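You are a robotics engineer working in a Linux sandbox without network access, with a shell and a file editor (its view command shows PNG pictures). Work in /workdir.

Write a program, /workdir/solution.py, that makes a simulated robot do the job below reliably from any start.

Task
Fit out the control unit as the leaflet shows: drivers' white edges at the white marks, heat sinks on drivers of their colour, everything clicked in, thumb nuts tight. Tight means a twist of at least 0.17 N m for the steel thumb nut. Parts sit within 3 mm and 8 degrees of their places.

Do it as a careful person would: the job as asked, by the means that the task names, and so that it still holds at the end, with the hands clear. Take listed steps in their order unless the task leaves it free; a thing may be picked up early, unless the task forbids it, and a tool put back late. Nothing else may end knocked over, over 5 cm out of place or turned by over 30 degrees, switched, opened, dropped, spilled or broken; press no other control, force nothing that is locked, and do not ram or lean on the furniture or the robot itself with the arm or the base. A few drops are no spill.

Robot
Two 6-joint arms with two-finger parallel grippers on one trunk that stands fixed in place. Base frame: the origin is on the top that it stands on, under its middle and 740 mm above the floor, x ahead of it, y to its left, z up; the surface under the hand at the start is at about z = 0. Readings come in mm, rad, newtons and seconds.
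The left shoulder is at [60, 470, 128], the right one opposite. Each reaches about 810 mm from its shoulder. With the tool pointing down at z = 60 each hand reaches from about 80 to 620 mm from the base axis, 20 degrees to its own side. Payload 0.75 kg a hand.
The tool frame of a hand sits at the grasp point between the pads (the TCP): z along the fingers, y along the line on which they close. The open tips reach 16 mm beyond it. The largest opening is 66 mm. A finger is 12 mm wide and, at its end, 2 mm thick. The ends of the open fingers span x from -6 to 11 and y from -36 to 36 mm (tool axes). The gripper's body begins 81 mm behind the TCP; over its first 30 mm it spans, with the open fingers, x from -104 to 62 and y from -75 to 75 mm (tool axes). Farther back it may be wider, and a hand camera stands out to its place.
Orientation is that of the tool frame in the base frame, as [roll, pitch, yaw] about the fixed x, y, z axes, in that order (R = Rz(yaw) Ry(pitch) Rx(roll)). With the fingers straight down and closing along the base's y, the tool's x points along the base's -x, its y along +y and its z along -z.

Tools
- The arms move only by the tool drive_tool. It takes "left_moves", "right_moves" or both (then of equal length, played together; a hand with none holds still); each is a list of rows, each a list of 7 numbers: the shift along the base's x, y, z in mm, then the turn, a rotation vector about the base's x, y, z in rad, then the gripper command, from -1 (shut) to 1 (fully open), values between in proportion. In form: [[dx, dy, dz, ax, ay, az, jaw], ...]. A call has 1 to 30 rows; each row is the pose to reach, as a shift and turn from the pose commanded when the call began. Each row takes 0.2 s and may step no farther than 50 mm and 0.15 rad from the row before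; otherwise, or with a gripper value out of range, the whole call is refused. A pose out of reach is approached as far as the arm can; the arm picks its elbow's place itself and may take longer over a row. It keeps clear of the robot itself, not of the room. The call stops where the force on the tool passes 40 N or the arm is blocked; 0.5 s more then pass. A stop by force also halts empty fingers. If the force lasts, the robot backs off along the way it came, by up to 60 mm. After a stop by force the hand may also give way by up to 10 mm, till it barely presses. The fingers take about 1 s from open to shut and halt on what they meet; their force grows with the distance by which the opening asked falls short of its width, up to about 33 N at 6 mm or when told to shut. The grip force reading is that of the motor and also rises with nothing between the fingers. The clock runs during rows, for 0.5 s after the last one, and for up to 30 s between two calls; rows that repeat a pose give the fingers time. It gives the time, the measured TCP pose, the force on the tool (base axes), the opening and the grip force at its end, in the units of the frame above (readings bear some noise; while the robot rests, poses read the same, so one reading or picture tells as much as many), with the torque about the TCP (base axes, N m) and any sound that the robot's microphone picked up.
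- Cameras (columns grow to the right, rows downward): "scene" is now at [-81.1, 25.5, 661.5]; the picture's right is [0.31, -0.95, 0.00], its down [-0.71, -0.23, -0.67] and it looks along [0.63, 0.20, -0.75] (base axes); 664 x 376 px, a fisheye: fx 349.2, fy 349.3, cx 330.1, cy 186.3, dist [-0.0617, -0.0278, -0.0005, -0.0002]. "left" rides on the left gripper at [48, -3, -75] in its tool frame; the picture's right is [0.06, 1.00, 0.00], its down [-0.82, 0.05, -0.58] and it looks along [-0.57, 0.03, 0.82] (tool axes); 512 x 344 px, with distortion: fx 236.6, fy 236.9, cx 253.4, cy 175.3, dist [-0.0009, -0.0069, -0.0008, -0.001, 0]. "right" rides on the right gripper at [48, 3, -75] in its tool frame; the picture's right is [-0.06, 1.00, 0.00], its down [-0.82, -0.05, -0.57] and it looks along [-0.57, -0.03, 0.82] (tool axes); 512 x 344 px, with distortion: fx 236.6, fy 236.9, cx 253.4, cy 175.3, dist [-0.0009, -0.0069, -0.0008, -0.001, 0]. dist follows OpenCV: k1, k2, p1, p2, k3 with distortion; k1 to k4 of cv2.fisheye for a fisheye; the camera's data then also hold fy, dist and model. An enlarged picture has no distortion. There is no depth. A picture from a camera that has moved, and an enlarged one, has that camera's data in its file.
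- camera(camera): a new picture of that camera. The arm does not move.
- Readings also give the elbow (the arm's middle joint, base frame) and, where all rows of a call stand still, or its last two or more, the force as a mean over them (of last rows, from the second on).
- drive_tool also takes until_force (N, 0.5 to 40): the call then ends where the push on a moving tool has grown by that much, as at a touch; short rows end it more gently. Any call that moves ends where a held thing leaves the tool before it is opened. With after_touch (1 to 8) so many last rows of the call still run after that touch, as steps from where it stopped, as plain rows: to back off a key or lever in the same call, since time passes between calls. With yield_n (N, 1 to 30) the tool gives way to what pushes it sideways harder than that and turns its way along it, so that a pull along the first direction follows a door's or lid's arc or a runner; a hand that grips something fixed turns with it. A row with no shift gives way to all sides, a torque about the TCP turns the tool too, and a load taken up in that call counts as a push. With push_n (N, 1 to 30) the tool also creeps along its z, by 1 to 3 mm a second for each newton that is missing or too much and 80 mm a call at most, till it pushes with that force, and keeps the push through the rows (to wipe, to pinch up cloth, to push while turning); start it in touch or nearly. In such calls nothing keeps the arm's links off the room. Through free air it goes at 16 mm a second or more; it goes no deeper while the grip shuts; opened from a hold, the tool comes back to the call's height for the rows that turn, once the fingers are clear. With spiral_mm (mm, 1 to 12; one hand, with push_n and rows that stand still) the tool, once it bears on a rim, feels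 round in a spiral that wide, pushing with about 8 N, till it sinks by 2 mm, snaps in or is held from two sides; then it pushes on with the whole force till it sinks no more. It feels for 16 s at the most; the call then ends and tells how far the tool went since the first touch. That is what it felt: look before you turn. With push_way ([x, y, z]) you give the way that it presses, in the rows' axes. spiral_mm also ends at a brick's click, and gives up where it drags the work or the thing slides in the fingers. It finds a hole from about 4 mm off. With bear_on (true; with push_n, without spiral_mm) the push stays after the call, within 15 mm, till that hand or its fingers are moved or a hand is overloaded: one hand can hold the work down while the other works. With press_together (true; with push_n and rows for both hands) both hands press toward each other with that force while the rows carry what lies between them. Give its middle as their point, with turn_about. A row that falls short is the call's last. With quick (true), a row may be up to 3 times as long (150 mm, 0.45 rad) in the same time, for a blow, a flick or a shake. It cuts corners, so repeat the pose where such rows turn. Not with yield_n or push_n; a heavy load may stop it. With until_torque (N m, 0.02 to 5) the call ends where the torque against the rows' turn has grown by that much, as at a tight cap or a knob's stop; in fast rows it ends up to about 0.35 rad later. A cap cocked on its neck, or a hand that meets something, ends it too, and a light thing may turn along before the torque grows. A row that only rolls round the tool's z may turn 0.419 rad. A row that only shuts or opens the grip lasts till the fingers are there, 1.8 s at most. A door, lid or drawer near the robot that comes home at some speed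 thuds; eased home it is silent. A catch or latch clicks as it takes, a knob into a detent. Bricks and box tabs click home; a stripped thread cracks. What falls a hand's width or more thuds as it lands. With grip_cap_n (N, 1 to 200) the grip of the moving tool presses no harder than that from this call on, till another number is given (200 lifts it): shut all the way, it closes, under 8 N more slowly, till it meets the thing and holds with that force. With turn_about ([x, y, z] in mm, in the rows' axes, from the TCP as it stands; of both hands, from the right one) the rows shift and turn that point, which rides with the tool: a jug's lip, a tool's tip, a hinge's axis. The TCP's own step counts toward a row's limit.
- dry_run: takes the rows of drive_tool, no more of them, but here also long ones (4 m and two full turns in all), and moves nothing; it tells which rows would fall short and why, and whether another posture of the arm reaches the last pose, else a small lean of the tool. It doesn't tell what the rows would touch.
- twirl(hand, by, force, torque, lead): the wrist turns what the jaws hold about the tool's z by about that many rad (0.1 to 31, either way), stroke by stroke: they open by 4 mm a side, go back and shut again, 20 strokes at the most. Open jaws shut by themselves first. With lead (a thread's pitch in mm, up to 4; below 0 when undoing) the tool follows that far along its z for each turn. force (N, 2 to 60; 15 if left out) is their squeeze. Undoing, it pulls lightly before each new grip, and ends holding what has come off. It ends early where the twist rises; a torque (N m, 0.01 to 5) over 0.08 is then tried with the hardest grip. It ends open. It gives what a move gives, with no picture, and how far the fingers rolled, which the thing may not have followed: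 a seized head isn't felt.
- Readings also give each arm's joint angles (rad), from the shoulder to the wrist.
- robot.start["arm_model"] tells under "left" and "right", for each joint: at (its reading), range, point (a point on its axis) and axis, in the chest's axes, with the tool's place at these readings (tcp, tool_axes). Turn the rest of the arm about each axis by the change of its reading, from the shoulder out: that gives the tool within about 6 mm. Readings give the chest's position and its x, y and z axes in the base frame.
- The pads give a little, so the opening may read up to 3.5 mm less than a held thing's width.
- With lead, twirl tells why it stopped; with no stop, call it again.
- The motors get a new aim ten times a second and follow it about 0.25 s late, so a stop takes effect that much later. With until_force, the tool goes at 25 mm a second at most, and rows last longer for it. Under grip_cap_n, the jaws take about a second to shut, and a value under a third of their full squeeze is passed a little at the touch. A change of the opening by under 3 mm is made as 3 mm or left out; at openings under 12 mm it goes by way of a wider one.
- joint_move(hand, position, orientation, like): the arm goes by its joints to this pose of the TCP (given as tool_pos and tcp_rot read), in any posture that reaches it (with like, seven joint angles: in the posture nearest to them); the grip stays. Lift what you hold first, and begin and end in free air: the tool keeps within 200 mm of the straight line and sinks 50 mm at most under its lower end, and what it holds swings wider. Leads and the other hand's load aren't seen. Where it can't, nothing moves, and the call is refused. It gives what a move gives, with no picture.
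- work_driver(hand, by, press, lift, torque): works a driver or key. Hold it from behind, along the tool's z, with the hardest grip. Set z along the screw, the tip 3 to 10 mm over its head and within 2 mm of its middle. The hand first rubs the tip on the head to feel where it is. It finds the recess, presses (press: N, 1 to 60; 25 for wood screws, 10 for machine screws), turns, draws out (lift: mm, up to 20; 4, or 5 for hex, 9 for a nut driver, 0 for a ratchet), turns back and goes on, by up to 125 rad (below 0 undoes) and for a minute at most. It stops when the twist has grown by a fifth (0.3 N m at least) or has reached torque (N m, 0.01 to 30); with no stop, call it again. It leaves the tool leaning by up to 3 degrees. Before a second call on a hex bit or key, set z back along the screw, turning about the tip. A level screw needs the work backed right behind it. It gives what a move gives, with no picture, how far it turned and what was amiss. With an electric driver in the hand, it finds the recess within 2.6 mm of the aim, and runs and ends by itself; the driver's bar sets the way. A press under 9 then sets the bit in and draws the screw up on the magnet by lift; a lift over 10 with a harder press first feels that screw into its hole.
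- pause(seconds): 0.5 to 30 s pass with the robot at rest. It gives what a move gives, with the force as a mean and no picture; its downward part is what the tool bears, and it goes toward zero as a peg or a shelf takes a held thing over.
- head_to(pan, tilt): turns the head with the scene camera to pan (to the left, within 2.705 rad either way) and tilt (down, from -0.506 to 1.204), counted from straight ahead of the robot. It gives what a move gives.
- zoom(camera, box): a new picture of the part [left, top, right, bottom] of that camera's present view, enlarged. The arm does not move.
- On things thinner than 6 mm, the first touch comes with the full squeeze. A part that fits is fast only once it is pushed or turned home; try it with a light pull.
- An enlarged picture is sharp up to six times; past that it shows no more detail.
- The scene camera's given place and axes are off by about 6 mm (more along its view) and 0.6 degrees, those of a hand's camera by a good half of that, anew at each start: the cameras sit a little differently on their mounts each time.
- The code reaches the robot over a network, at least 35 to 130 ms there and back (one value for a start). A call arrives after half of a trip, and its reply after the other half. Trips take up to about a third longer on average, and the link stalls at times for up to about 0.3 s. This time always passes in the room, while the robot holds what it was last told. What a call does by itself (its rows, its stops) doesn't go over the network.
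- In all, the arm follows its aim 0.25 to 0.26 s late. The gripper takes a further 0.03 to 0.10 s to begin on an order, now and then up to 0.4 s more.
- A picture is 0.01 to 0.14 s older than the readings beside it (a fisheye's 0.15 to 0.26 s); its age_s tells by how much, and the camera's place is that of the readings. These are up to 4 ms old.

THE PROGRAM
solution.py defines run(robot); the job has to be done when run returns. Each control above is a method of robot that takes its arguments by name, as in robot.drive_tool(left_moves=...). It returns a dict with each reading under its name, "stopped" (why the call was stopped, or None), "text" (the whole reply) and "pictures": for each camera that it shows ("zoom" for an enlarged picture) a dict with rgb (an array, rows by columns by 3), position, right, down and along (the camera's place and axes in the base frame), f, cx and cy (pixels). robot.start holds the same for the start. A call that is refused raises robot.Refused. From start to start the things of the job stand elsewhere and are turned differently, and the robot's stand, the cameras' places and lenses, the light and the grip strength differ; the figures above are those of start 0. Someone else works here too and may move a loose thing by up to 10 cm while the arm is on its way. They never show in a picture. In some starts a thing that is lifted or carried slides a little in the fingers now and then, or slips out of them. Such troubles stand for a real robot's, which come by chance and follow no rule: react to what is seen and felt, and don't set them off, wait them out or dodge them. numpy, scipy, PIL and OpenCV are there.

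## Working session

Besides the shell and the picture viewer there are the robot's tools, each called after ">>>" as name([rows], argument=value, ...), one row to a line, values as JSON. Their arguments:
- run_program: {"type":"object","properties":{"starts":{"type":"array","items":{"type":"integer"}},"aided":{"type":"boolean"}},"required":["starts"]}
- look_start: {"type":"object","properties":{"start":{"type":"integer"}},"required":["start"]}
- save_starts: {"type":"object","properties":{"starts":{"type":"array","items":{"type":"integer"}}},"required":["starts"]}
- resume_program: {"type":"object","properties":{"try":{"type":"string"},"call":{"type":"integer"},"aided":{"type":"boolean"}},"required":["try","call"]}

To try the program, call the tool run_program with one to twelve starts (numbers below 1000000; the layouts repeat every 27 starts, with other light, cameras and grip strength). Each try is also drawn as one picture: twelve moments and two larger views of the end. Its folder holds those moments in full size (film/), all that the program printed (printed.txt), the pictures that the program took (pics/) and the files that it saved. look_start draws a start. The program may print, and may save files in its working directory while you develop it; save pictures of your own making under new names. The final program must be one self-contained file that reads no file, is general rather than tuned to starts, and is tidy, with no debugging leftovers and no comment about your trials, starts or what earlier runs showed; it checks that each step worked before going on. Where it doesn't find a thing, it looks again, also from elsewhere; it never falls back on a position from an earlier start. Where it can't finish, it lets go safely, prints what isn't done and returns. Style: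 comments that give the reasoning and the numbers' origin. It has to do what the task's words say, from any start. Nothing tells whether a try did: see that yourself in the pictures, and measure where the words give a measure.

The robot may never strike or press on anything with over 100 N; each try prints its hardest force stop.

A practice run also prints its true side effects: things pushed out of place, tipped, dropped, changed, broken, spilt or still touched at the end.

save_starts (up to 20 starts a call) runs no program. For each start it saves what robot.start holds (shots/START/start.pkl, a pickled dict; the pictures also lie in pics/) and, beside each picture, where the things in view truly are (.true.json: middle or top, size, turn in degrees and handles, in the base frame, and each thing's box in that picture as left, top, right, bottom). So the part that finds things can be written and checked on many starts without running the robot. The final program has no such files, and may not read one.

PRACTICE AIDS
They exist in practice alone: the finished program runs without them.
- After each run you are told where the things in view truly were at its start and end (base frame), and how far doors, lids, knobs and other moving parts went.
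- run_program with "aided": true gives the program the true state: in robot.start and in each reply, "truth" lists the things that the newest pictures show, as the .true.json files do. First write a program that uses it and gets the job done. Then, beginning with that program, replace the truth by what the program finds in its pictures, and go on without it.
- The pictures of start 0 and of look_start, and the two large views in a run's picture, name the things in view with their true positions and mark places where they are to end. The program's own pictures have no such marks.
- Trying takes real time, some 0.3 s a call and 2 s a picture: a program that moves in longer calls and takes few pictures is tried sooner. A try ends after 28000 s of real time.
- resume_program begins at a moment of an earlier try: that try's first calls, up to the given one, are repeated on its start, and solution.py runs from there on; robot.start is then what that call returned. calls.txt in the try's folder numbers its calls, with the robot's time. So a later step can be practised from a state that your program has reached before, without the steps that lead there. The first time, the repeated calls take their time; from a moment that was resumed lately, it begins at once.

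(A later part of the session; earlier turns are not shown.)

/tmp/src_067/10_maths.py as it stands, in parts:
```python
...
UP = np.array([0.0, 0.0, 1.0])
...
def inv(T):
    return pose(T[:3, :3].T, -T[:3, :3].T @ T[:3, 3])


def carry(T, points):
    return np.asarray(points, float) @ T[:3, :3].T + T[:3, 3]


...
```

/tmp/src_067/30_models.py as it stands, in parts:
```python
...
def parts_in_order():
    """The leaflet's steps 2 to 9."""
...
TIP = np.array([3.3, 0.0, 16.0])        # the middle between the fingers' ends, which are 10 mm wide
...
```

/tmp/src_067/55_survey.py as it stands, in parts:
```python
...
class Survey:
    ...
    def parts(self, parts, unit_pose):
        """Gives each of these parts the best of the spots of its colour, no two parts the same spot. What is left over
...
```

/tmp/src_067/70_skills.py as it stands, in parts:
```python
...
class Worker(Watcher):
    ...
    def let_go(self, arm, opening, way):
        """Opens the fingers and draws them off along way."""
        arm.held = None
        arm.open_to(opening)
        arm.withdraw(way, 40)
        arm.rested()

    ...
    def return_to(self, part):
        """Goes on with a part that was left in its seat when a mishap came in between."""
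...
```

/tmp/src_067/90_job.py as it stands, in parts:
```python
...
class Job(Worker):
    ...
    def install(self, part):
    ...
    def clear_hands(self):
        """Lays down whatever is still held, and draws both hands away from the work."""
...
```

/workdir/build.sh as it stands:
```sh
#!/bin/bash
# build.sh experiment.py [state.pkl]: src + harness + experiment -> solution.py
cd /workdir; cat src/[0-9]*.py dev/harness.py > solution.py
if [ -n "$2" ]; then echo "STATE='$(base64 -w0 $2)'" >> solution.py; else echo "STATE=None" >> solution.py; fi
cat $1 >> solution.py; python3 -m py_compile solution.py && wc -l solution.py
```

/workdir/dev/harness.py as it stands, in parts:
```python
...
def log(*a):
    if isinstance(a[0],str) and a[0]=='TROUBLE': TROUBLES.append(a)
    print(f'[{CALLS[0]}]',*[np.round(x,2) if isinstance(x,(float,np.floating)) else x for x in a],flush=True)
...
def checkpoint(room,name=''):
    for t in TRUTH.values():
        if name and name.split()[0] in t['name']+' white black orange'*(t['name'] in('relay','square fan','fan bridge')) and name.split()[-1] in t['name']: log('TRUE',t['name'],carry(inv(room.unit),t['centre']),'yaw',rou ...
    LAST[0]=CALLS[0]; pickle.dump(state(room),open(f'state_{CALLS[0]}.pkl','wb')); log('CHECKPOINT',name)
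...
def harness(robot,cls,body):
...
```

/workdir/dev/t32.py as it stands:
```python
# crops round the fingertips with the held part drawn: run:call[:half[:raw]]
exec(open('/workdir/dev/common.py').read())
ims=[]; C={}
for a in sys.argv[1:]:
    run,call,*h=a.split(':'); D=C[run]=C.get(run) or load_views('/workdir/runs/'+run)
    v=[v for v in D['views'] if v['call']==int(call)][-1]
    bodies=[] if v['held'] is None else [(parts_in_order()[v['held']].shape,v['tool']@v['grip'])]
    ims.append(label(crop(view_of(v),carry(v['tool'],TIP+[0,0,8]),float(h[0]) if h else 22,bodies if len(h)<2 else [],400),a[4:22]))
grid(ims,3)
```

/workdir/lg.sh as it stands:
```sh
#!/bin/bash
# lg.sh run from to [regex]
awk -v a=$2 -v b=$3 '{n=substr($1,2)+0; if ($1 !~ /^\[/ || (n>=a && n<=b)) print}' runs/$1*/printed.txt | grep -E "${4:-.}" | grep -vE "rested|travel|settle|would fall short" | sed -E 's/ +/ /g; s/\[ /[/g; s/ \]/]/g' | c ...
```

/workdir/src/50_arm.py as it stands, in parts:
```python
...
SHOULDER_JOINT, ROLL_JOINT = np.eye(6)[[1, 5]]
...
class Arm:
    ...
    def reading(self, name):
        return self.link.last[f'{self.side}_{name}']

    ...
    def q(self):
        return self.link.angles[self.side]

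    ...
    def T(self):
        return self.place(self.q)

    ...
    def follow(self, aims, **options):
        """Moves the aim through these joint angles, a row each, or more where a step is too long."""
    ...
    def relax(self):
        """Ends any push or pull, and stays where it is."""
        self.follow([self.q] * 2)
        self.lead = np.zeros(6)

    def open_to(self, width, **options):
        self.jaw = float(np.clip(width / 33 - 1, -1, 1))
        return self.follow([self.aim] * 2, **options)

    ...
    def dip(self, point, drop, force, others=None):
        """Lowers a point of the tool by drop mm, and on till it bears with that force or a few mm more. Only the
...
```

```bash
cd /workdir; cat > dev/x_peak.py <<'EOF'
LIMIT[0]=450
class Peak(Job):
    testing=False
    def tighten(self,arm,part):
        if not self.testing: return Job.tighten(self,arm,part)
        def tips(): return carry(inv(self.unit @ part.seat) @ arm.T, TIP)[2]
        def keep_height(low, high):
            extra = 0
            for _ in range(6):
                before = tips()
                if not low < before < high:
                    arm.dip(TIP, before - 7 + np.copysign(extra, before - 7), 0, arm.aim)
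                    extra = extra + 2 if abs(tips() - before) < 1 else 0
        arm.relax(); first=arm.q[5]; out=[]
        for X in (0.18,0.22,0.26,0.30,0.18):
            arm.dip(TIP,0,4,arm.aim); a0=arm.q[5]; t0=tips(); stop=False
            try: arm.follow([np.r_[arm.aim[:5],arm.aim[5]+0.1*k] for k in range(1,8)],until_torque=X)
            except Stopped as e: stop='torque' in str(e)
            tq=-arm.T[:3,2]@arm.reading('ft_torque')
            out.append(f'{X}:{"STOP" if stop else "no"} {arm.q[5]-a0:.2f}rad {tq:.2f} tips {t0:.1f}>{tips():.1f}')
            arm.relax(); arm.open_to(38); keep_height(4,12)
            arm.follow([np.r_[np.where(SHOULDER_JOINT, arm.q, arm.aim)[:5], angle] for angle in (arm.aim[5], first)]); keep_height(4,10); arm.open_to(0)
        OUT.append(' | '.join(out)); log('PEAK',OUT[-1]); self.let_go(arm,38,UP)
OUT=[]
def body(room):
    for k in (14,15):
        room.install(room.parts[k]); checkpoint(room)
    room.testing=True; room.return_to(room.parts[15]); room.clear_hands(); print('\n'*3+' '*1800); print('\n'.join(OUT))
def run(robot): harness(robot,Peak,body)
EOF
./build.sh dev/x_peak.py
```

```text
2542 solution.py
```

>>> run_program(starts=[56,58,59,61], aided=true)

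```text
start 56: the program ran to its end; ended at 905 s after 471 calls; force stops 0; side effects: none; picture: runs/068_start56/film.png
truly, at the start (base frame, mm): control unit middle [371.0, 148.0, 47.0], turned -14.0 degrees; fan bridge middle [567.0, 499.0, 7.0], turned 53.0 degrees; red motor driver middle [64.0, 341.0, 7.0], turned 102.0 degrees; green motor driver middle [182.0, 536.0, 7.0], turned 114.0 degrees; blue motor driver middle [131.0, 299.0, 7.0], turned -99.0 degrees; purple motor driver middle [277.0, 460.0, 9.0], turned 99.0 degrees; red heat sink middle [455.0, 365.0, 7.0], turned 64.0 degrees; blue heat sink middle [333.0, 448.0, 7.0], turned 173.0 degrees; purple heat sink middle [410.0, 406.0, 7.0], turned 2.0 degrees; red blade fuse middle [143.0, 70.0, 3.0], turned 94.0 degrees; blue blade fuse middle [361.0, -16.0, 3.0], turned -150.0 degrees; yellow blade fuse middle [410.0, -125.0, 3.0], turned 92.0 degrees; relay middle [171.0, -15.0, 7.0], turned -102.0 degrees; green terminal block middle [338.0, -137.0, 6.0], turned 61.0 degrees; orange terminal block middle [422.0, -36.0, 6.0], turned 44.0 degrees; steel thumb nut middle [384.0, -171.0, 7.0], turned 163.0 degrees
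truly, at the end (base frame, mm): control unit middle [375.0, 150.0, 47.0], turned -17.0 degrees; fan bridge middle [381.0, 170.0, 83.0], turned -17.0 degrees; red motor driver middle [64.0, 341.0, 7.0], turned 102.0 degrees; green motor driver middle [182.0, 536.0, 7.0], turned 114.0 degrees; blue motor driver middle [131.0, 299.0, 7.0], turned -99.0 degrees; purple motor driver middle [277.0, 460.0, 9.0], turned 99.0 degrees; red heat sink middle [455.0, 365.0, 7.0], turned 64.0 degrees; blue heat sink middle [333.0, 448.0, 7.0], turned 173.0 degrees; purple heat sink middle [410.0, 406.0, 7.0], turned 2.0 degrees; red blade fuse middle [143.0, 70.0, 3.0], turned 94.0 degrees; blue blade fuse middle [361.0, -16.0, 3.0], turned -150.0 degrees; yellow blade fuse middle [410.0, -125.0, 3.0], turned 92.0 degrees; relay middle [171.0, -15.0, 7.0], turned -102.0 degrees; green terminal block middle [338.0, -137.0, 6.0], turned 61.0 degrees; orange terminal block middle [422.0, -36.0, 6.0], turned 44.0 degrees; steel thumb nut middle [274.0, 158.0, 45.0], turned 151.0 degrees
.18:STOP 0.07rad -0.17 tips 5.5>5.1 | 0.22:no 0.68rad 0.20 tips 5.1>3.5 | 0.26:no 0.68rad 0.21 tips 5.0>3.1 | 0.3:no 0.68rad 0.24 tips 5.9>3.6 | 0.18:STOP 0.56rad -0.25 tips 5.1>3.5
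[467]       rested [-1.28 -4.81 -3.38  1.88 -1.69 19.47] 1 [0. 0. 0. 0. 0. 0.]
[469]       rested [-0.6   1.46 -7.14 -0.18  6.65 -1.02] 2 [-0. -0. -0.  0. -0.  0.]
[470]       rested [ 1.33  1.32 -1.01 -0.01  3.71  1.33] 14 [-1.2  -0.11  0.21 -0.01  1.94 -0.15]
[470]   travel left 1 15 30



                                                                                                                                                                                                                                                                                                                                                                                                                                                                                                                                                                                                                                                                                                                                                                                                                                                                                                                                                                                                                                                                                                                                                                                                                                                                                                                                                                                                                                                                                                                                                                                                                                                                                                                                                                                                                                                                        
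0.18:STOP 0.07rad -0.17 tips 5.5>5.1 | 0.22:no 0.68rad 0.20 tips 5.1>3.5 | 0.26:no 0.68rad 0.21 tips 5.0>3.1 | 0.3:no 0.68rad 0.24 tips 5.9>3.6 | 0.18:STOP 0.56rad -0.25 tips 5.1>3.5
[471] END real 676.5 cpu 86.87 sim 905.0

start 58: the program ran to its end; ended at 569 s after 313 calls; force stops 0; side effects: none; picture: runs/068_start58/film.png
truly, at the start (base frame, mm): control unit middle [359.0, 49.0, 47.0], turned -89.0 degrees; fan bridge middle [442.0, 309.0, 7.0], turned 73.0 degrees; red motor driver middle [239.0, 243.0, 11.0], turned 54.0 degrees; green motor driver middle [71.0, 272.0, 7.0], turned 160.0 degrees; blue motor driver middle [224.0, 102.0, 7.0], turned -70.0 degrees; purple motor driver middle [166.0, 344.0, 7.0], turned 41.0 degrees; red heat sink middle [348.0, 349.0, 7.0], turned 18.0 degrees; green heat sink middle [459.0, 82.0, 7.0], turned -143.0 degrees; blue heat sink middle [286.0, 411.0, 7.0], turned -99.0 degrees; purple heat sink middle [321.0, 271.0, 7.0], turned 148.0 degrees; red blade fuse middle [150.0, -112.0, 4.0], turned -3.0 degrees; blue blade fuse middle [308.0, -359.0, 3.0], turned 66.0 degrees; yellow blade fuse middle [384.0, -271.0, 3.0], turned -109.0 degrees; relay middle [208.0, -304.0, 7.0], turned -161.0 degrees; green terminal block middle [269.0, -215.0, 6.0], turned 166.0 degrees; orange terminal block middle [415.0, -106.0, 6.0], turned -107.0 degrees
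truly, at the end (base frame, mm): control unit middle [360.0, 49.0, 47.0], turned -89.0 degrees; fan bridge middle [382.0, 48.0, 83.0], turned 90.0 degrees; red motor driver middle [239.0, 243.0, 11.0], turned 54.0 degrees; green motor driver middle [71.0, 272.0, 7.0], turned 160.0 degrees; blue motor driver middle [224.0, 102.0, 7.0], turned -70.0 degrees; purple motor driver middle [166.0, 344.0, 7.0], turned 41.0 degrees; red heat sink middle [348.0, 349.0, 7.0], turned 18.0 degrees; green heat sink middle [459.0, 82.0, 7.0], turned -143.0 degrees; blue heat sink middle [286.0, 411.0, 7.0], turned -99.0 degrees; purple heat sink middle [321.0, 271.0, 7.0], turned 148.0 degrees; red blade fuse middle [150.0, -112.0, 4.0], turned -3.0 degrees; relay middle [208.0, -304.0, 7.0], turned -161.0 degrees; green terminal block middle [269.0, -215.0, 6.0], turned 166.0 degrees; orange terminal block middle [415.0, -106.0, 6.0], turned -107.0 degrees; steel thumb nut middle [381.0, 144.0, 91.0], turned 19.0 degrees; steel thumb nut middle [433.0, -295.0, 7.0], turned 154.0 degrees
d one
[307] PEAK 0.18:STOP 0.11rad -0.16 tips 6.3>5.9 | 0.22:no 0.68rad 0.21 tips 5.8>3.0 | 0.26:no 0.68rad 0.19 tips 7.4>4.8 | 0.3:no 0.68rad 0.22 tips 4.9>2.6 | 0.18:STOP 0.05rad -0.22 tips 5.0>4.8
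[309]       rested [ 1.58 -2.41 -5.65 -0.01  6.05 21.54] 1 [0. 0. 0. 0. 0. 0.]
[311]       rested [ 0.5  -6.18  1.82 -0.01 -2.61  1.73] 2 [ 0. -0. -0. -0.  0.  0.]
[312]       rested [-3.59 -1.07  0.11 -0.98  0.9  -1.55] 4 [0. 0. 0. 0. 0. 0.]
[312]   travel left 1 18 30



                                                                                                                                                                                                                                                                                                                                                                                                                                                                                                                                                                                                                                                                                                                                                                                                                                                                                                                                                                                                                                                                                                                                                                                                                                                                                                                                                                                                                                                                                                                                                                                                                                                                                                                                                                                                                                                                        
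0.18:STOP 0.11rad -0.16 tips 6.3>5.9 | 0.22:no 0.68rad 0.21 tips 5.8>3.0 | 0.26:no 0.68rad 0.19 tips 7.4>4.8 | 0.3:no 0.68rad 0.22 tips 4.9>2.6 | 0.18:STOP 0.05rad -0.22 tips 5.0>4.8
[313] END real 434.19 cpu 36.83 sim 568.9

start 59: the program ran to its end; ended at 603 s after 336 calls; force stops 0; side effects: none; picture: runs/068_start59/film.png
truly, at the start (base frame, mm): control unit middle [336.0, 94.0, 47.0], turned -91.0 degrees; fan bridge middle [459.0, 385.0, 7.0], turned -95.0 degrees; red motor driver middle [226.0, 267.0, 7.0], turned -163.0 degrees; green motor driver middle [200.0, 322.0, 7.0], turned 93.0 degrees; blue motor driver middle [192.0, 127.0, 7.0], turned -135.0 degrees; purple motor driver middle [146.0, 365.0, 7.0], turned 47.0 degrees; red heat sink middle [395.0, 276.0, 7.0], turned -70.0 degrees; green heat sink middle [354.0, 232.0, 7.0], turned 40.0 degrees; blue heat sink middle [234.0, 498.0, 7.0], turned -60.0 degrees; purple heat sink middle [217.0, 208.0, 7.0], turned -116.0 degrees; red blade fuse middle [428.0, -140.0, 3.0], turned 62.0 degrees; blue blade fuse middle [481.0, -21.0, 3.0], turned 119.0 degrees; yellow blade fuse middle [359.0, -188.0, 3.0], turned -68.0 degrees; relay middle [194.0, 35.0, 7.0], turned -75.0 degrees; green terminal block middle [339.0, -83.0, 6.0], turned 55.0 degrees; orange terminal block middle [147.0, -13.0, 6.0], turned 94.0 degrees
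truly, at the end (base frame, mm): control unit middle [336.0, 94.0, 47.0], turned -91.0 degrees; fan bridge middle [358.0, 94.0, 83.0], turned -91.0 degrees; red motor driver middle [226.0, 267.0, 7.0], turned -163.0 degrees; green motor driver middle [200.0, 322.0, 7.0], turned 93.0 degrees; blue motor driver middle [192.0, 127.0, 7.0], turned -135.0 degrees; purple motor driver middle [146.0, 365.0, 7.0], turned 47.0 degrees; red heat sink middle [395.0, 276.0, 7.0], turned -70.0 degrees; green heat sink middle [354.0, 232.0, 7.0], turned 40.0 degrees; blue heat sink middle [234.0, 498.0, 7.0], turned -60.0 degrees; red blade fuse middle [428.0, -140.0, 3.0], turned 62.0 degrees; relay middle [194.0, 35.0, 7.0], turned -75.0 degrees; green terminal block middle [339.0, -83.0, 6.0], turned 55.0 degrees; orange terminal block middle [147.0, -13.0, 6.0], turned 94.0 degrees; steel thumb nut middle [424.0, -75.0, 7.0], turned 110.0 degrees; steel thumb nut middle [360.0, 188.0, 91.0], turned 53.0 degrees; square fan middle [492.0, 187.0, 8.0], turned 159.0 degrees
easured one
[330] PEAK 0.18:no 0.69rad 0.22 tips 6.1>4.6 | 0.22:no 0.68rad 0.26 tips 5.0>3.4 | 0.26:no 0.68rad 0.24 tips 5.9>3.8 | 0.3:no 0.67rad 0.27 tips 5.2>3.3 | 0.18:STOP 0.64rad -0.13 tips 5.8>4.1
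[332]       rested [-2.22  0.82 -6.17  4.26  8.32 13.69] 1 [0. 0. 0. 0. 0. 0.]
[334]       rested [ 0.72  0.28 -7.4   3.14  4.09 -0.11] 2 [-0.  0. -0.  0.  0.  0.]
[335]       rested [-0.45  0.04 -0.03  0.01  0.04  1.55] 5 [0. 0. 0. 0. 0. 0.]
[335]   travel left 1 16 30



                                                                                                                                                                                                                                                                                                                                                                                                                                                                                                                                                                                                                                                                                                                                                                                                                                                                                                                                                                                                                                                                                                                                                                                                                                                                                                                                                                                                                                                                                                                                                                                                                                                                                                                                                                                                                                                                        
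0.18:no 0.69rad 0.22 tips 6.1>4.6 | 0.22:no 0.68rad 0.26 tips 5.0>3.4 | 0.26:no 0.68rad 0.24 tips 5.9>3.8 | 0.3:no 0.67rad 0.27 tips 5.2>3.3 | 0.18:STOP 0.64rad -0.13 tips 5.8>4.1
[336] END real 448.83 cpu 43.48 sim 603.0

start 61: the program ran to its end; ended at 544 s after 292 calls; force stops 0; side effects: none; picture: runs/068_start61/film.png
truly, at the start (base frame, mm): control unit middle [357.0, 108.0, 47.0], turned -95.0 degrees; fan bridge middle [518.0, 441.0, 7.0], turned 41.0 degrees; red motor driver middle [283.0, 318.0, 12.0], turned -94.0 degrees; green motor driver middle [381.0, 435.0, 7.0], turned -114.0 degrees; blue motor driver middle [256.0, 250.0, 8.0], turned -115.0 degrees; purple motor driver middle [217.0, 335.0, 7.0], turned 174.0 degrees; red heat sink middle [425.0, 289.0, 7.0], turned -77.0 degrees; green heat sink middle [383.0, 266.0, 7.0], turned -112.0 degrees; blue heat sink middle [303.0, 495.0, 7.0], turned -73.0 degrees; purple heat sink middle [395.0, 342.0, 7.0], turned 120.0 degrees; blue blade fuse middle [461.0, 15.0, 3.0], turned 157.0 degrees; yellow blade fuse middle [174.0, 52.0, 3.0], turned 89.0 degrees; relay middle [362.0, -38.0, 7.0], turned -105.0 degrees; green terminal block middle [160.0, -340.0, 6.0], turned -48.0 degrees; orange terminal block middle [130.0, -121.0, 6.0], turned 175.0 degrees; steel thumb nut middle [354.0, -235.0, 7.0], turned -108.0 degrees
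truly, at the end (base frame, mm): control unit middle [359.0, 109.0, 47.0], turned -96.0 degrees; fan bridge middle [381.0, 107.0, 83.0], turned -97.0 degrees; red motor driver middle [283.0, 318.0, 12.0], turned -94.0 degrees; green motor driver middle [381.0, 435.0, 7.0], turned -114.0 degrees; blue motor driver middle [256.0, 250.0, 8.0], turned -115.0 degrees; purple motor driver middle [217.0, 335.0, 7.0], turned 174.0 degrees; red heat sink middle [425.0, 289.0, 7.0], turned -77.0 degrees; green heat sink middle [383.0, 266.0, 7.0], turned -112.0 degrees; blue heat sink middle [303.0, 495.0, 7.0], turned -73.0 degrees; purple heat sink middle [395.0, 342.0, 7.0], turned 120.0 degrees; red blade fuse middle [449.0, -42.0, 3.0], turned -86.0 degrees; blue blade fuse middle [461.0, 15.0, 3.0], turned 157.0 degrees; relay middle [362.0, -38.0, 7.0], turned -105.0 degrees; green terminal block middle [160.0, -340.0, 6.0], turned -48.0 degrees; orange terminal block middle [130.0, -121.0, 6.0], turned 175.0 degrees; steel thumb nut middle [354.0, -235.0, 7.0], turned -108.0 degrees
PEAK 0.18:STOP 0.33rad -0.18 tips 4.6>3.4 | 0.22:STOP 0.38rad -0.15 tips 4.2>2.3 | 0.26:STOP 0.54rad -0.15 tips 6.4>4.8 | 0.3:no 0.68rad 0.26 tips 5.0>3.1 | 0.18:STOP 0.22rad -0.25 tips 5.5>4.5
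[288]       rested [ 0.78 -0.76 -9.16  0.4   6.87 14.11] 1 [0. 0. 0. 0. 0. 0.]
[290]       rested [ 0.44 -1.28 -2.08  0.17 -1.64  6.19] 2 [ 0. -0. -0.  0.  0.  0.]
[291]       rested [-0.4  -0.03  0.31 -0.02 -2.3  -0.39] 5 [0. 0. 0. 0. 0. 0.]
[291]   travel left 1 15 30



                                                                                                                                                                                                                                                                                                                                                                                                                                                                                                                                                                                                                                                                                                                                                                                                                                                                                                                                                                                                                                                                                                                                                                                                                                                                                                                                                                                                                                                                                                                                                                                                                                                                                                                                                                                                                                                                        
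0.18:STOP 0.33rad -0.18 tips 4.6>3.4 | 0.22:STOP 0.38rad -0.15 tips 4.2>2.3 | 0.26:STOP 0.54rad -0.15 tips 6.4>4.8 | 0.3:no 0.68rad 0.26 tips 5.0>3.1 | 0.18:STOP 0.22rad -0.25 tips 5.5>4.5
[292] END real 409.28 cpu 35.12 sim 543.9
```

```bash
cd /workdir; W=150 ./lg.sh 068_start56 115 340 '^\[' | grep -vE "trim|before|miss|unit |rack|stroke|calib" | head -60
```

```text
[118] see steel nut 2 0.76 0.56 [486.22 -246.49 11.57] moved [0.27 -1.72 4.41] tilt 0.02
[121] see steel nut 1 0.63 0.56 [486.84 -246.56 10.89] moved [0.62 -0.07 -0.68] tilt 0.05
[126] at part [0.19 -0.99 0.15 0.47 0.37 -0.3] [0.4, 0.6, 2.6]
[127] shut 22.7 29.9 [0.14 -0.79 0.65 0.42 0.38 -0.11]
[132] held nut 0.64 243 [0. -0.01 -1.17 0. 0. 0.]
[132] ASIDE steel nut [220. 50. 0.]
[136] held nut 0.55 242 [-0.01 -0.04 -1.17 0. -0. 0.]
[140] PLAN steel nut 3 left 1 0.0 0.01 left 0.0 0.02
[147] see steel nut 2 0.73 0.6 [218.51 52.11 5.87] moved [-0.41 0.5 -0.65] tilt 0.01
[150] see steel nut 1 0.72 0.61 [218.77 52.22 6.02] moved [0.26 0.1 0.15] tilt 0.03
[152] at part [0.03 -0.73 0.39 0.54 0.12 0.29] [-0.6, 1.8, 3.0]
[153] shut 23.0 29.9 [0.17 -0.89 0.7 0.64 0.16 0.46]
[158] held nut 0.57 245 [0. 0. 3.35 -0. -0. -0.]
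[159] STOPPED drive_tool stopped in row 8 (left hand): the held thing left the tool; the commanded pose is now the measured one
[159] TROUBLE the steel nut has slipped out of the left hand
[178] survey red driver 0.79 0.5 [68.36 338.75 8.12]
[178] survey red fuse 0.84 0.69 [147.29 67.96 2.14]
[178] survey red sink 0.81 0.48 [462.01 363.55 6.13]
[178] survey green block 0.77 0.67 [341.32 -139.07 7.81]
[178] survey green driver 0.65 0.5 [187.73 534.79 6.89]
[178] survey green sink 0.75 0.43 [232.59 248.66 7.4]
[178] survey blue driver 0.78 0.43 [136.02 297.13 7.16]
[178] survey blue fuse 0.78 0.56 [364.67 -18.75 3.01]
[178] survey blue sink 0.69 0.59 [339.78 447.77 6.16]
[178] survey purple driver 0.58 0.44 [283.95 460.42 6.98]
[178] survey purple sink 0.77 0.39 [416.37 404.57 6.53]
[178] survey yellow fuse 0.78 0.7 [414.31 -127.2 2.63]
[178] survey orange block 0.74 0.74 [425.64 -38.79 7.47]
[178] survey black fan 0.91 0.38 [126.51 -226.49 7.72]
[178] survey white relay 0.73 0.33 [174.13 -17.18 9.87]
[178] survey steel nut 0.9 0.45 [386.21 -173.02 8.4]
[178] survey steel nut 0.87 0.43 [228.8 62.15 9.57]
[178] PLAN steel nut 2 right 1 0.0 0.26 right 0.0 0.12
[182] see steel nut 2 0.14 -0.62 [410. -133.2 4.27] moved [23.79 39.83 -4.13] tilt 0.01
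[182] see steel nut 90 0.0 0.0 [208.86 -170.24 309.88] moved [-177.34 2.79 301.48] tilt 4.49
[182] see steel nut 1 0.21 -0.63 [407.08 -133.07 6.6] moved [20.88 39.95 -1.8] tilt 12.72
[182] TROUBLE the steel nut is not where it was
[200] survey red driver 0.78 0.5 [68.27 338.51 8.07]
[200] survey red fuse 0.83 0.69 [147.19 67.92 1.97]
[200] survey red sink 0.8 0.47 [461.66 363.28 6.14]
[200] survey green block 0.76 0.66 [341. -138.94 7.87]
[200] survey green driver 0.64 0.5 [187.48 534.35 6.97]
[200] survey green sink 0.75 0.43 [232.44 248.53 7.29]
[200] survey blue driver 0.78 0.43 [135.95 296.96 6.97]
[200] survey blue fuse 0.78 0.56 [364.38 -18.74 2.99]
[200] survey blue sink 0.69 0.58 [339.56 447.59 6.09]
[200] survey purple driver 0.59 0.45 [283.82 460.25 6.84]
[200] survey purple sink 0.77 0.39 [416.21 404.46 6.31]
[200] survey yellow fuse 0.78 0.7 [413.86 -127.11 2.83]
[200] survey orange block 0.75 0.74 [425.44 -38.79 7.31]
[200] survey black fan 0.9 0.37 [126.42 -226.41 7.55]
[200] survey white relay 0.73 0.33 [174.04 -17.17 9.66]
[200] survey steel nut 0.89 0.49 [331.06 -198.75 8.55]
[200] survey steel nut 0.87 0.43 [228.5 61.99 9.78]
[200] PLAN steel nut 2 right 0 0.0 0.34 right 0.0 0.2
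[204] see steel nut 2 0.76 0.58 [331.37 -199.07 10.98] moved [0.3 -0.32 2.43] tilt 0.01
[208] see steel nut 1 0.66 0.59 [331.5 -198.91 11.04] moved [0.13 0.16 0.06] tilt 0.09
[211] at part [0.18 -0.58 1.01 0.41 0.1 0.19] [-0.6, -0.4, 1.9]
[212] shut 22.7 30.1 [0.18 -0.58 1.11 0.41 0.1 0.19]
[217] held nut 0.57 237 [-0.03 -0. -3.95 0. -0. -0.]
```

```bash
cd /workdir; W=150 ./lg.sh 068_start56 217 420 '^\[' | grep -vE "trim|before|miss|unit |rack|stroke|calib|survey [a-rt-z]" | head -50
```

```text
[217] held nut 0.57 237 [-0.03 -0. -3.95 0. -0. -0.]
[217] ASIDE steel nut [120. 0. 0.]
[223] held nut 0.54 227 [-0.04 0.01 -6.49 0. -0. 0.]
[227] PLAN steel nut 3 left 1 0.0 0.1 left 0.0 0.01
[234] see steel nut 2 0.73 0.55 [117.43 2.55 9.05] moved [-1.17 2.16 2.53] tilt 0.01
[237] see steel nut 1 0.67 0.58 [117.22 2.73 9.29] moved [-0.2 0.17 0.24] tilt 0.02
[245] at part [0.64 0.18 2.06 0.34 0.41 -0.31] [0.5, -2.3, 2.0]
[246] shut 22.7 29.9 [0.74 0.35 2.36 0.34 0.41 -0.31]
[251] held nut 0.47 232 [-0.03 0.01 -3.48 0. -0. -0.]
[255] held nut 0.34 230 [-0.02 -0.02 -3.02 0. -0. 0.]
[255] TROUBLE the steel nut has slid in the fingers
[258] ASIDE steel nut [120. -0. 0.]
[261] held nut 0.37 232 [-0.02 -0.02 -3.52 0. -0. -0.]
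[265] PLAN steel nut 3 left 1 0.0 0.12 left 0.0 0.01
[269] see steel nut 2 0.71 0.41 [118.11 1.11 8.26] moved [-2.69 1.73 1.74] tilt 0.02
[272] see steel nut 1 0.67 0.42 [117.57 1.54 9.42] moved [-0.54 0.43 1.16] tilt 0.06
[275] at part [0.76 0.4 1.11 -0.11 0.51 -0.18] [0.1, -0.9, 3.0]
[276] shut 22.7 30.2 [0.76 0.39 1.31 -0.06 0.49 -0.12]
[281] held nut 0.38 214 [-0.01 0.02 -5.05 -0. -0. -0.]
[287] held nut 0.34 213 [-0.01 -0. -4.63 0. -0. 0.]
[290] height [-0.24 4.01 7.56 0.86 -0.4 -0.45] [-1.1, 1.5, 2.0]
[291] height [-0.02 4.01 5.53 0.88 -0.23 -0.45] [-2.1, 3.0, 3.1]
[297] height [-0.37 -0.48 7.18 -0.42 -0.38 -0.13] [-1.1, 2.4, 0.8]
[298] height [-0.49 -0.33 5.54 -0.39 -0.1 -0.13] [-1.7, 2.1, 7.6]
[299] height [-2.06 -0.57 1.43 -0.51 0.84 -0.22] [-1.3, -0.8, 8.6]
[310] nut height 0.16 [0.05 0.03 -0.52 -0. 0. 0.]
[310] TROUBLE the steel nut is not on its stud
[329] survey steel nut 0.87 0.42 [228.95 62.05 9.77]
[329] survey steel nut 0.84 0.15 [272.48 154.39 50.61]
[329] PLAN steel nut 3 left 0 0.0 0.3 left 0.0 0.01
[334] see steel nut 2 0.74 0.63 [228.83 62.68 7.67] moved [-0.12 0.63 -2.1] tilt 0.04
[337] see steel nut 1 0.58 0.6 [229.1 62.72 7.43] moved [0.27 0.04 -0.24] tilt 0.03
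[339] at part [0.43 -0.79 -0.71 0.53 0.06 -0.14] [0.8, -2.0, 3.4]
[340] shut 22.7 30.0 [0.63 -0.74 -0.21 0.53 0.06 -0.14]
[345] held nut 0.64 234 [0.05 -0.01 1.87 0. 0. -0.]
[349] held nut 0.6 229 [-0.01 0.02 2.12 -0. 0. -0.]
[352] height [4.29 -0.79 9.93 -0.51 -0.66 -0.5] [-2.7, 2.3, 8.3]
[353] height [4.29 -0.93 9.83 -0.51 -0.66 -0.5] [-5.0, 5.9, 8.2]
[356] height [-0.21 -0.7 8.5 -0.13 0.5 -0.15] [-2.5, 3.4, 6.6]
[357] height [-0.06 -0.93 6.48 0.04 0.5 -0.03] [-5.0, 5.4, 2.2]
[413] STOPPED drive_tool stopped in row 14 (left hand): the torque grew by the amount asked; the commanded pose is now the measured one
[417] twists [0.21 0.28 0.21] 4.38
```

```bash
cd /workdir; rm -f m.png; python3 dev/t32.py 068_start56:132:24 068_start56:217:24 068_start56:251:24 068_start56:255:24 068_start56:281:24 068_start56:287:24 068_start56:345:24 068_start56:349:24 2>&1 | tail -3; grep -n -A6 "^def nut_solids" src/30_models.py; grep -n "NUT_TOP" src/30_models.py | head -2
```

```text
78:def nut_solids(colour):
79-    """Its polished sides mirror the mat."""
80-    return [disc(0, 0, 23.2, (12, NUT_TOP + 0.02), colour, decal=True), disc(0, 0, 23.1, (4.5, 12.5), 'mat'),
81-            disc(0, 0, 13.5, (0, 5), 'mat', 12), disc(0, 0, 6.55, (12, NUT_TOP + 0.04), 'hole', 16, decal=True)]
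82-
83-
84-def fan_solids(colour):
14:CHIP_TOP, CHIP_Y, BRIDGE_TOP, NUT_TOP = 7.4, 1.5, 8.8, 13.0
80:    return [disc(0, 0, 23.2, (12, NUT_TOP + 0.02), colour, decal=True), disc(0, 0, 23.1, (4.5, 12.5), 'mat'),
```

View /workdir/m.png

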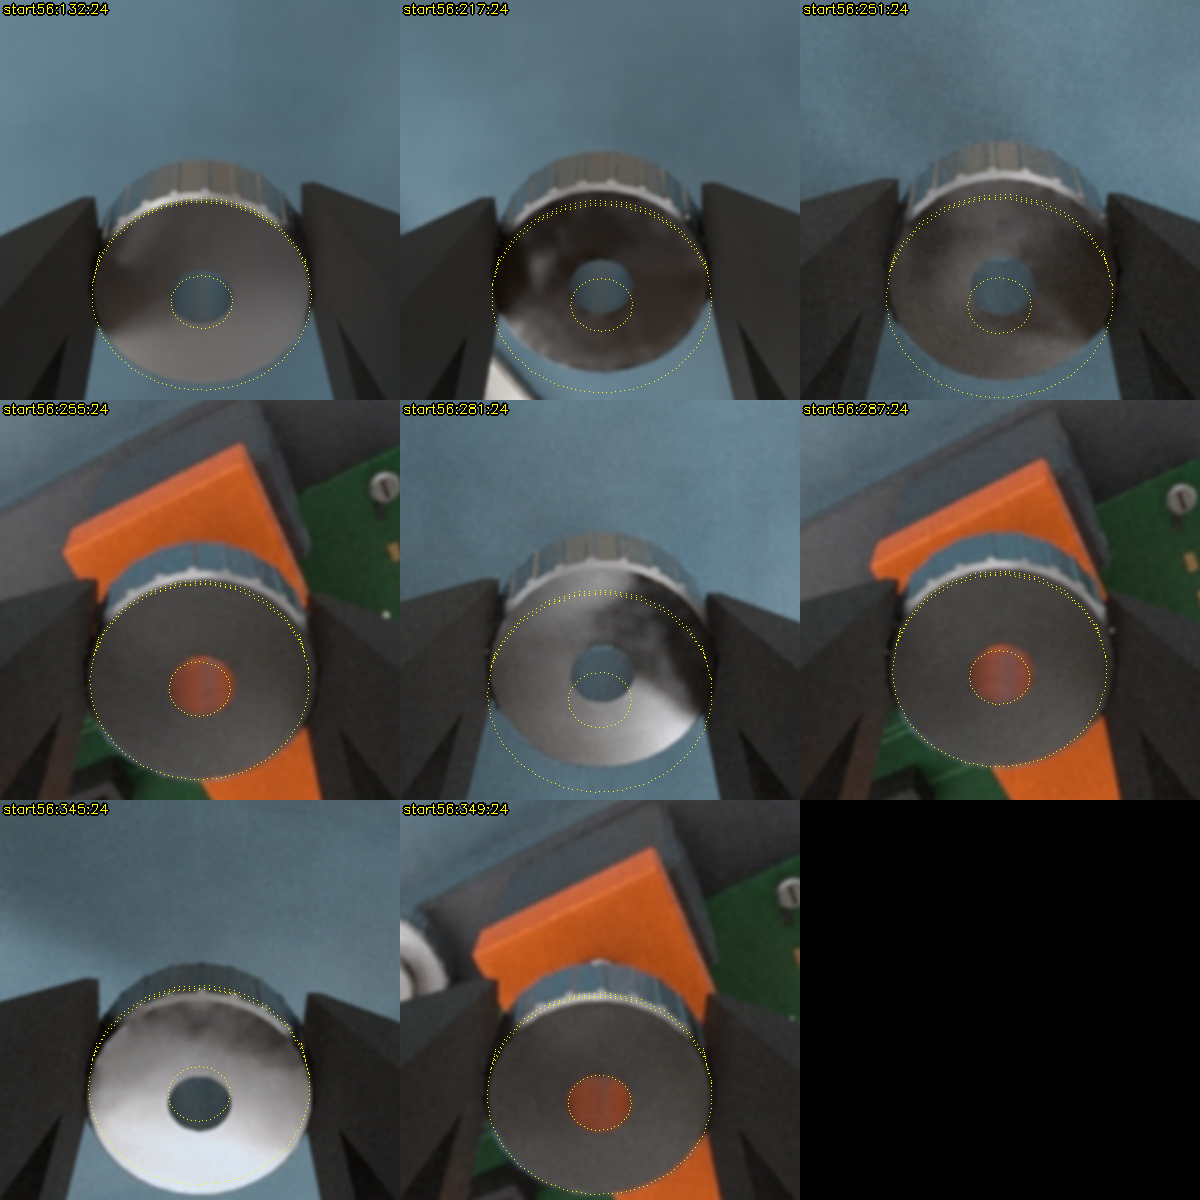

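```bash
cd /workdir; cat > dev/t38.py <<'EOF'
# nut insertions: seen depth, touches, where the tips ran
import glob,re,sys,numpy as np
def vec(l,k=2): return np.array(l.split('[')[k].split(']')[0].split(),float)
for run in sorted(sum((glob.glob(f'/workdir/runs/{r}_start*') for r in sys.argv[1:]),[])):
    L=open(run+'/printed.txt').read().split('\n'); cur=None
    for l in L:
        if 'held nut' in l: cur=dict(score=l.split()[3],d=vec(l)[2],h=[],s=[])
        elif cur and '  height' in l and 'nut' not in l: cur['h'].append(vec(l)[:3])
        elif cur and 'stroke' in l: cur['s'].append(vec(l))
        elif cur and cur['h'] and ('nut height' in l or 'TROUBLE' in l):
            h=cur['h']; print(run[-11:].replace('_start',':'),cur['score'],'d %5.1f'%cur['d'],'touch %4.1f'%h[1][2],'then',' '.join('%.1f'%x[2] for x in h[2:])[:40],'end (%.1f %.1f)'%tuple(h[-1][:2]),len(cur['s']),'strokes',' '.join(l.split()[1:4])); cur=None
EOF
python3 dev/t38.py 058 067 068; python3 -c "
exec(open('dev/common.py').read()); print(parts_in_order()[15].rim)"
```

```text
058:10 0.57 d   5.4 touch 11.2 then 10.3 10.3 8.0 end (0.1 -1.0) 8 strokes nut height 0.55
058:10 0.63 d  -0.5 touch  9.4 then 7.8 6.4 end (-1.5 -0.0) 8 strokes nut height 0.65
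058:11 0.62 d   1.2 touch  7.3 then 6.5 4.4 end (-0.8 0.3) 8 strokes nut height 0.66
058:11 0.39 d  -0.8 touch  5.7 then 5.6 5.6 -4.4 6.8 0.1 end (1.8 0.3) 1 strokes TROUBLE stopped in
058:11 0.6 d  -0.0 touch  9.1 then 8.6 5.6 end (0.1 -0.8) 8 strokes nut height 0.68
058:12 0.62 d   0.3 touch  9.6 then 6.5 6.5 end (0.1 0.1) 8 strokes nut height 0.71
058:12 0.6 d   4.6 touch 10.8 then 10.4 10.4 7.3 end (-0.2 -1.2) 8 strokes nut height 0.67
058:13 0.71 d   0.5 touch 10.3 then 6.9 6.9 end (-0.2 -0.1) 1 strokes nut height 0.66
058:13 0.71 d  -2.0 touch  9.6 then 8.0 6.3 end (0.0 -0.1) 8 strokes nut height 0.38
058:14 0.58 d   4.1 touch 11.9 then 11.7 11.7 7.5 end (0.6 2.4) 8 strokes nut height 0.71
058:14 0.67 d  -2.0 touch  8.8 then 5.7 5.7 end (-0.5 0.6) 8 strokes nut height 0.69
058:15 0.62 d   0.8 touch  8.2 then 6.6 5.2 end (0.1 0.0) 4 strokes nut height 0.86
058:15 0.67 d  -0.9 touch  9.6 then 6.5 6.5 end (0.1 -0.2) 8 strokes nut height 0.61
058:16 0.69 d   1.5 touch 11.1 then 9.9 7.7 end (0.2 0.2) 8 strokes nut height 0.63
058:16 0.62 d   3.1 touch 10.3 then 7.0 7.0 end (-0.4 0.1) 8 strokes nut height 0.69
058:17 0.64 d  -2.7 touch 10.3 then 7.1 7.1 end (-0.5 0.2) 8 strokes nut height 0.7
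058:17 0.65 d  -4.6 touch  7.5 then 6.1 4.3 end (0.6 0.2) 8 strokes nut height 0.64
058:18 0.61 d   2.3 touch 10.0 then 7.2 7.2 end (-0.5 -0.0) 8 strokes nut height 0.69
058:18 0.61 d  -1.1 touch  8.6 then 5.7 5.7 end (0.1 0.4) 8 strokes nut height 0.74
058:19 0.71 d  -3.0 touch  8.7 then 5.6 5.6 end (-0.5 -0.3) 8 strokes nut height 0.54
058:19 0.6 d  -1.0 touch  7.5 then 4.3 4.3 end (-0.3 0.5) 1 strokes nut height 0.71
058:28 0.63 d  -3.7 touch  8.0 then 4.8 4.8 end (0.9 0.2) 8 strokes nut height 0.5
058:28 0.66 d  -4.9 touch 10.2 then 8.1 8.1 end (0.2 -0.0) 8 strokes nut height 0.59
058:35 0.69 d  -2.6 touch  9.7 then 8.5 7.3 end (-0.1 0.2) 8 strokes nut height 0.7
058:35 0.72 d  -1.9 touch  8.6 then 5.7 5.7 end (0.5 -0.1) 8 strokes nut height 0.7
067:39 0.65 d  -1.7 touch  7.2 then 3.9 3.9 end (-1.3 -0.1) 5 strokes nut height 0.85
067:39 0.69 d   1.6 touch  9.4 then 7.3 7.3 end (-0.5 -0.2) 8 strokes nut height 0.69
067:45 0.44 d  -5.1 touch  6.1 then 7.2 6.1 4.9 end (-0.2 -0.1) 8 strokes nut height 0.77
067:45 0.58 d   1.4 touch 10.3 then 7.2 7.2 end (0.2 -0.3) 8 strokes nut height 0.55
067:46 0.6 d  -1.1 touch  9.9 then 6.8 6.8 end (-0.1 -0.0) 8 strokes nut height 0.54
067:46 0.64 d   2.7 touch  9.9 then 6.7 6.7 end (-0.8 0.6) 1 strokes nut height 0.73
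067:54 0.62 d   0.2 touch  9.9 then 6.5 6.5 end (0.0 0.2) 1 strokes TROUBLE stopped in
067:54 0.64 d  -1.2 touch  8.7 then 7.1 7.0 6.8 6.6 6.6 end (0.7 0.5) 8 strokes nut height 0.65
067:56 0.63 d   1.4 touch  9.0 then 7.2 7.2 end (0.0 -0.3) 8 strokes nut height 0.72
067:56 0.61 d   1.9 touch  8.9 then 5.6 5.6 end (0.2 0.1) 8 strokes nut height 0.68
067:57 0.69 d  -1.4 touch  8.9 then 6.1 6.1 end (-0.5 -0.1) 8 strokes nut height 0.67
067:57 0.7 d   0.0 touch  9.7 then 6.3 6.3 end (0.2 -0.0) 8 strokes nut height 0.65
067:58 0.68 d   1.6 touch  9.2 then 6.1 6.1 end (-0.1 -0.3) 8 strokes nut height 0.66
067:58 0.68 d  -2.7 touch  7.0 then 8.1 7.0 5.0 end (-1.5 0.8) 8 strokes nut height 0.61
067:59 0.65 d   1.4 touch  9.3 then 6.5 6.5 end (-0.2 -1.0) 8 strokes nut height 0.71
067:59 0.64 d  -3.3 touch  8.4 then 5.2 5.2 end (-0.2 -0.4) 8 strokes nut height 0.65
067:60 0.64 d  -1.0 touch  9.2 then 6.3 6.3 end (1.1 0.2) 1 strokes nut height 0.78
067:60 0.71 d   0.9 touch  9.8 then 6.7 6.7 end (0.2 0.5) 8 strokes nut height 0.57
067:61 0.69 d   1.9 touch  9.2 then 6.2 6.2 end (-0.1 -0.1) 8 strokes nut height 0.62
067:61 0.57 d   1.5 touch 10.9 then 7.8 7.8 end (0.6 -0.9) 8 strokes nut height 0.78
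067:62 0.65 d   1.0 touch 10.4 then 7.4 7.4 end (-0.0 0.2) 8 strokes nut height 0.71
067:62 0.65 d  -2.6 touch  9.9 then 6.7 6.7 end (-0.1 0.1) 8 strokes nut height 0.74
067:63 0.66 d   0.3 touch 10.8 then 10.0 9.9 7.2 end (-0.4 -0.7) 8 strokes nut height 0.68
067:63 0.66 d   0.3 touch 10.0 then 6.9 6.9 end (-0.3 -0.1) 8 strokes nut height 0.66
068:56 0.34 d  -4.6 touch  5.5 then 7.2 5.5 1.4 end (-2.1 -0.6) 1 strokes nut height 0.16
068:56 0.6 d   2.1 touch  9.8 then 8.5 6.5 end (-0.1 -0.9) 8 strokes nut height 0.76
068:58 0.64 d  -0.3 touch 10.9 then 10.7 10.7 8.3 8.3 end (0.0 -0.5) 2 strokes nut height 0.68
068:59 0.61 d  -0.8 touch 11.8 then 8.7 8.7 end (0.2 -0.2) 8 strokes nut height 0.68
068:61 0.69 d   1.1 touch 10.1 then 6.8 6.8 end (0.4 0.9) 8 strokes nut height 0.54
8.999999999999996
```

```bash
cd /workdir; ls; ls src dev; wc -l src/*.py; cat build.sh; cat dev/sub.py
```

```text
__pycache__
build.sh
dev
lg.sh
m.png
m2.png
pics
runs
seq.sh
shots
show_truth.py
solution.py
src
start0
dev:
an1.py
an2.py
an3.py
an4.py
an5.py
an6.py
base0.py
cal.pkl
cal1.py
cal2.py
cal3.pkl
cal3.py
cal4.py
cal5.py
cal6.py
common.py
finger.pkl
finger3.pkl
geo_blk.py
geo_brg.py
geo_drv2.py
geo_finger.py
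geo_finger2.py
geo_finger3.py
geo_finger4.py
geo_hand.py
geo_leaf.py
geo_nut.py
geo_parts.py
geo_unit.py
geo_unit2.py
geo_unit3.py
harness.py
ins.py
kin0.py
mkstate.py
mont.py
mv.py
ortho.py
plot.py
reach.py
stats.py
sub.py
t1.py
t10.py
t11.py
t12.py
t13.py
t14.py
t15.py
t16.py
t17.py
t18.py
t19.py
t2.py
t20.py
t21.py
t22.py
t23.py
t24.py
t25.py
t26.py
t27.py
t28.py
t29.py
t3.py
t30.py
t31.py
t32.py
t33.py
t34.py
t35.py
t36.py
t37.py
t38.py
t4.py
t5.py
t6.py
t7.py
t8.py
t9.py
u_dims.pkl
u_init.pkl
x_all.py
x_brg.py
x_data.py
x_drv.py
x_fric.py
x_jam.py
x_kick.py
x_nut.py
x_peak.py
x_read.py
x_rock.py
x_rock2.py
x_sag.py
x_scan.py
x_self.py
x_seq.py
x_setup.py
x_side.py
x_slide.py
x_spi.py
x_stick.py
x_survey.py
x_twist.py
x_unf.py
x_unf2.py
x_wedge.py

src:
10_maths.py
20_solids.py
30_models.py
40_vision.py
45_search.py
50_arm.py
55_survey.py
60_room.py
65_grasps.py
70_skills.py
90_job.py
    88 src/10_maths.py
   120 src/20_solids.py
   210 src/30_models.py
   174 src/40_vision.py
   150 src/45_search.py
   393 src/50_arm.py
   158 src/55_survey.py
   205 src/60_room.py
   184 src/65_grasps.py
   645 src/70_skills.py
   116 src/90_job.py
  2443 total
#!/bin/bash
# build.sh experiment.py [state.pkl]: src + harness + experiment -> solution.py
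cd /workdir; cat src/[0-9]*.py dev/harness.py > solution.py
if [ -n "$2" ]; then echo "STATE='$(base64 -w0 $2)'" >> solution.py; else echo "STATE=None" >> solution.py; fi
cat $1 >> solution.py; python3 -m py_compile solution.py && wc -l solution.py
def sub(f,a,b,n=1):
    import glob
    f=glob.glob(f'/workdir/src/{f}*')[0] if f.isdigit() else f
    s=open(f).read(); assert s.count(a)>=1,(f,a); assert n==0 or s.count(a)==1,('many',f,a); open(f,'w').write(s.replace(a,b))
```

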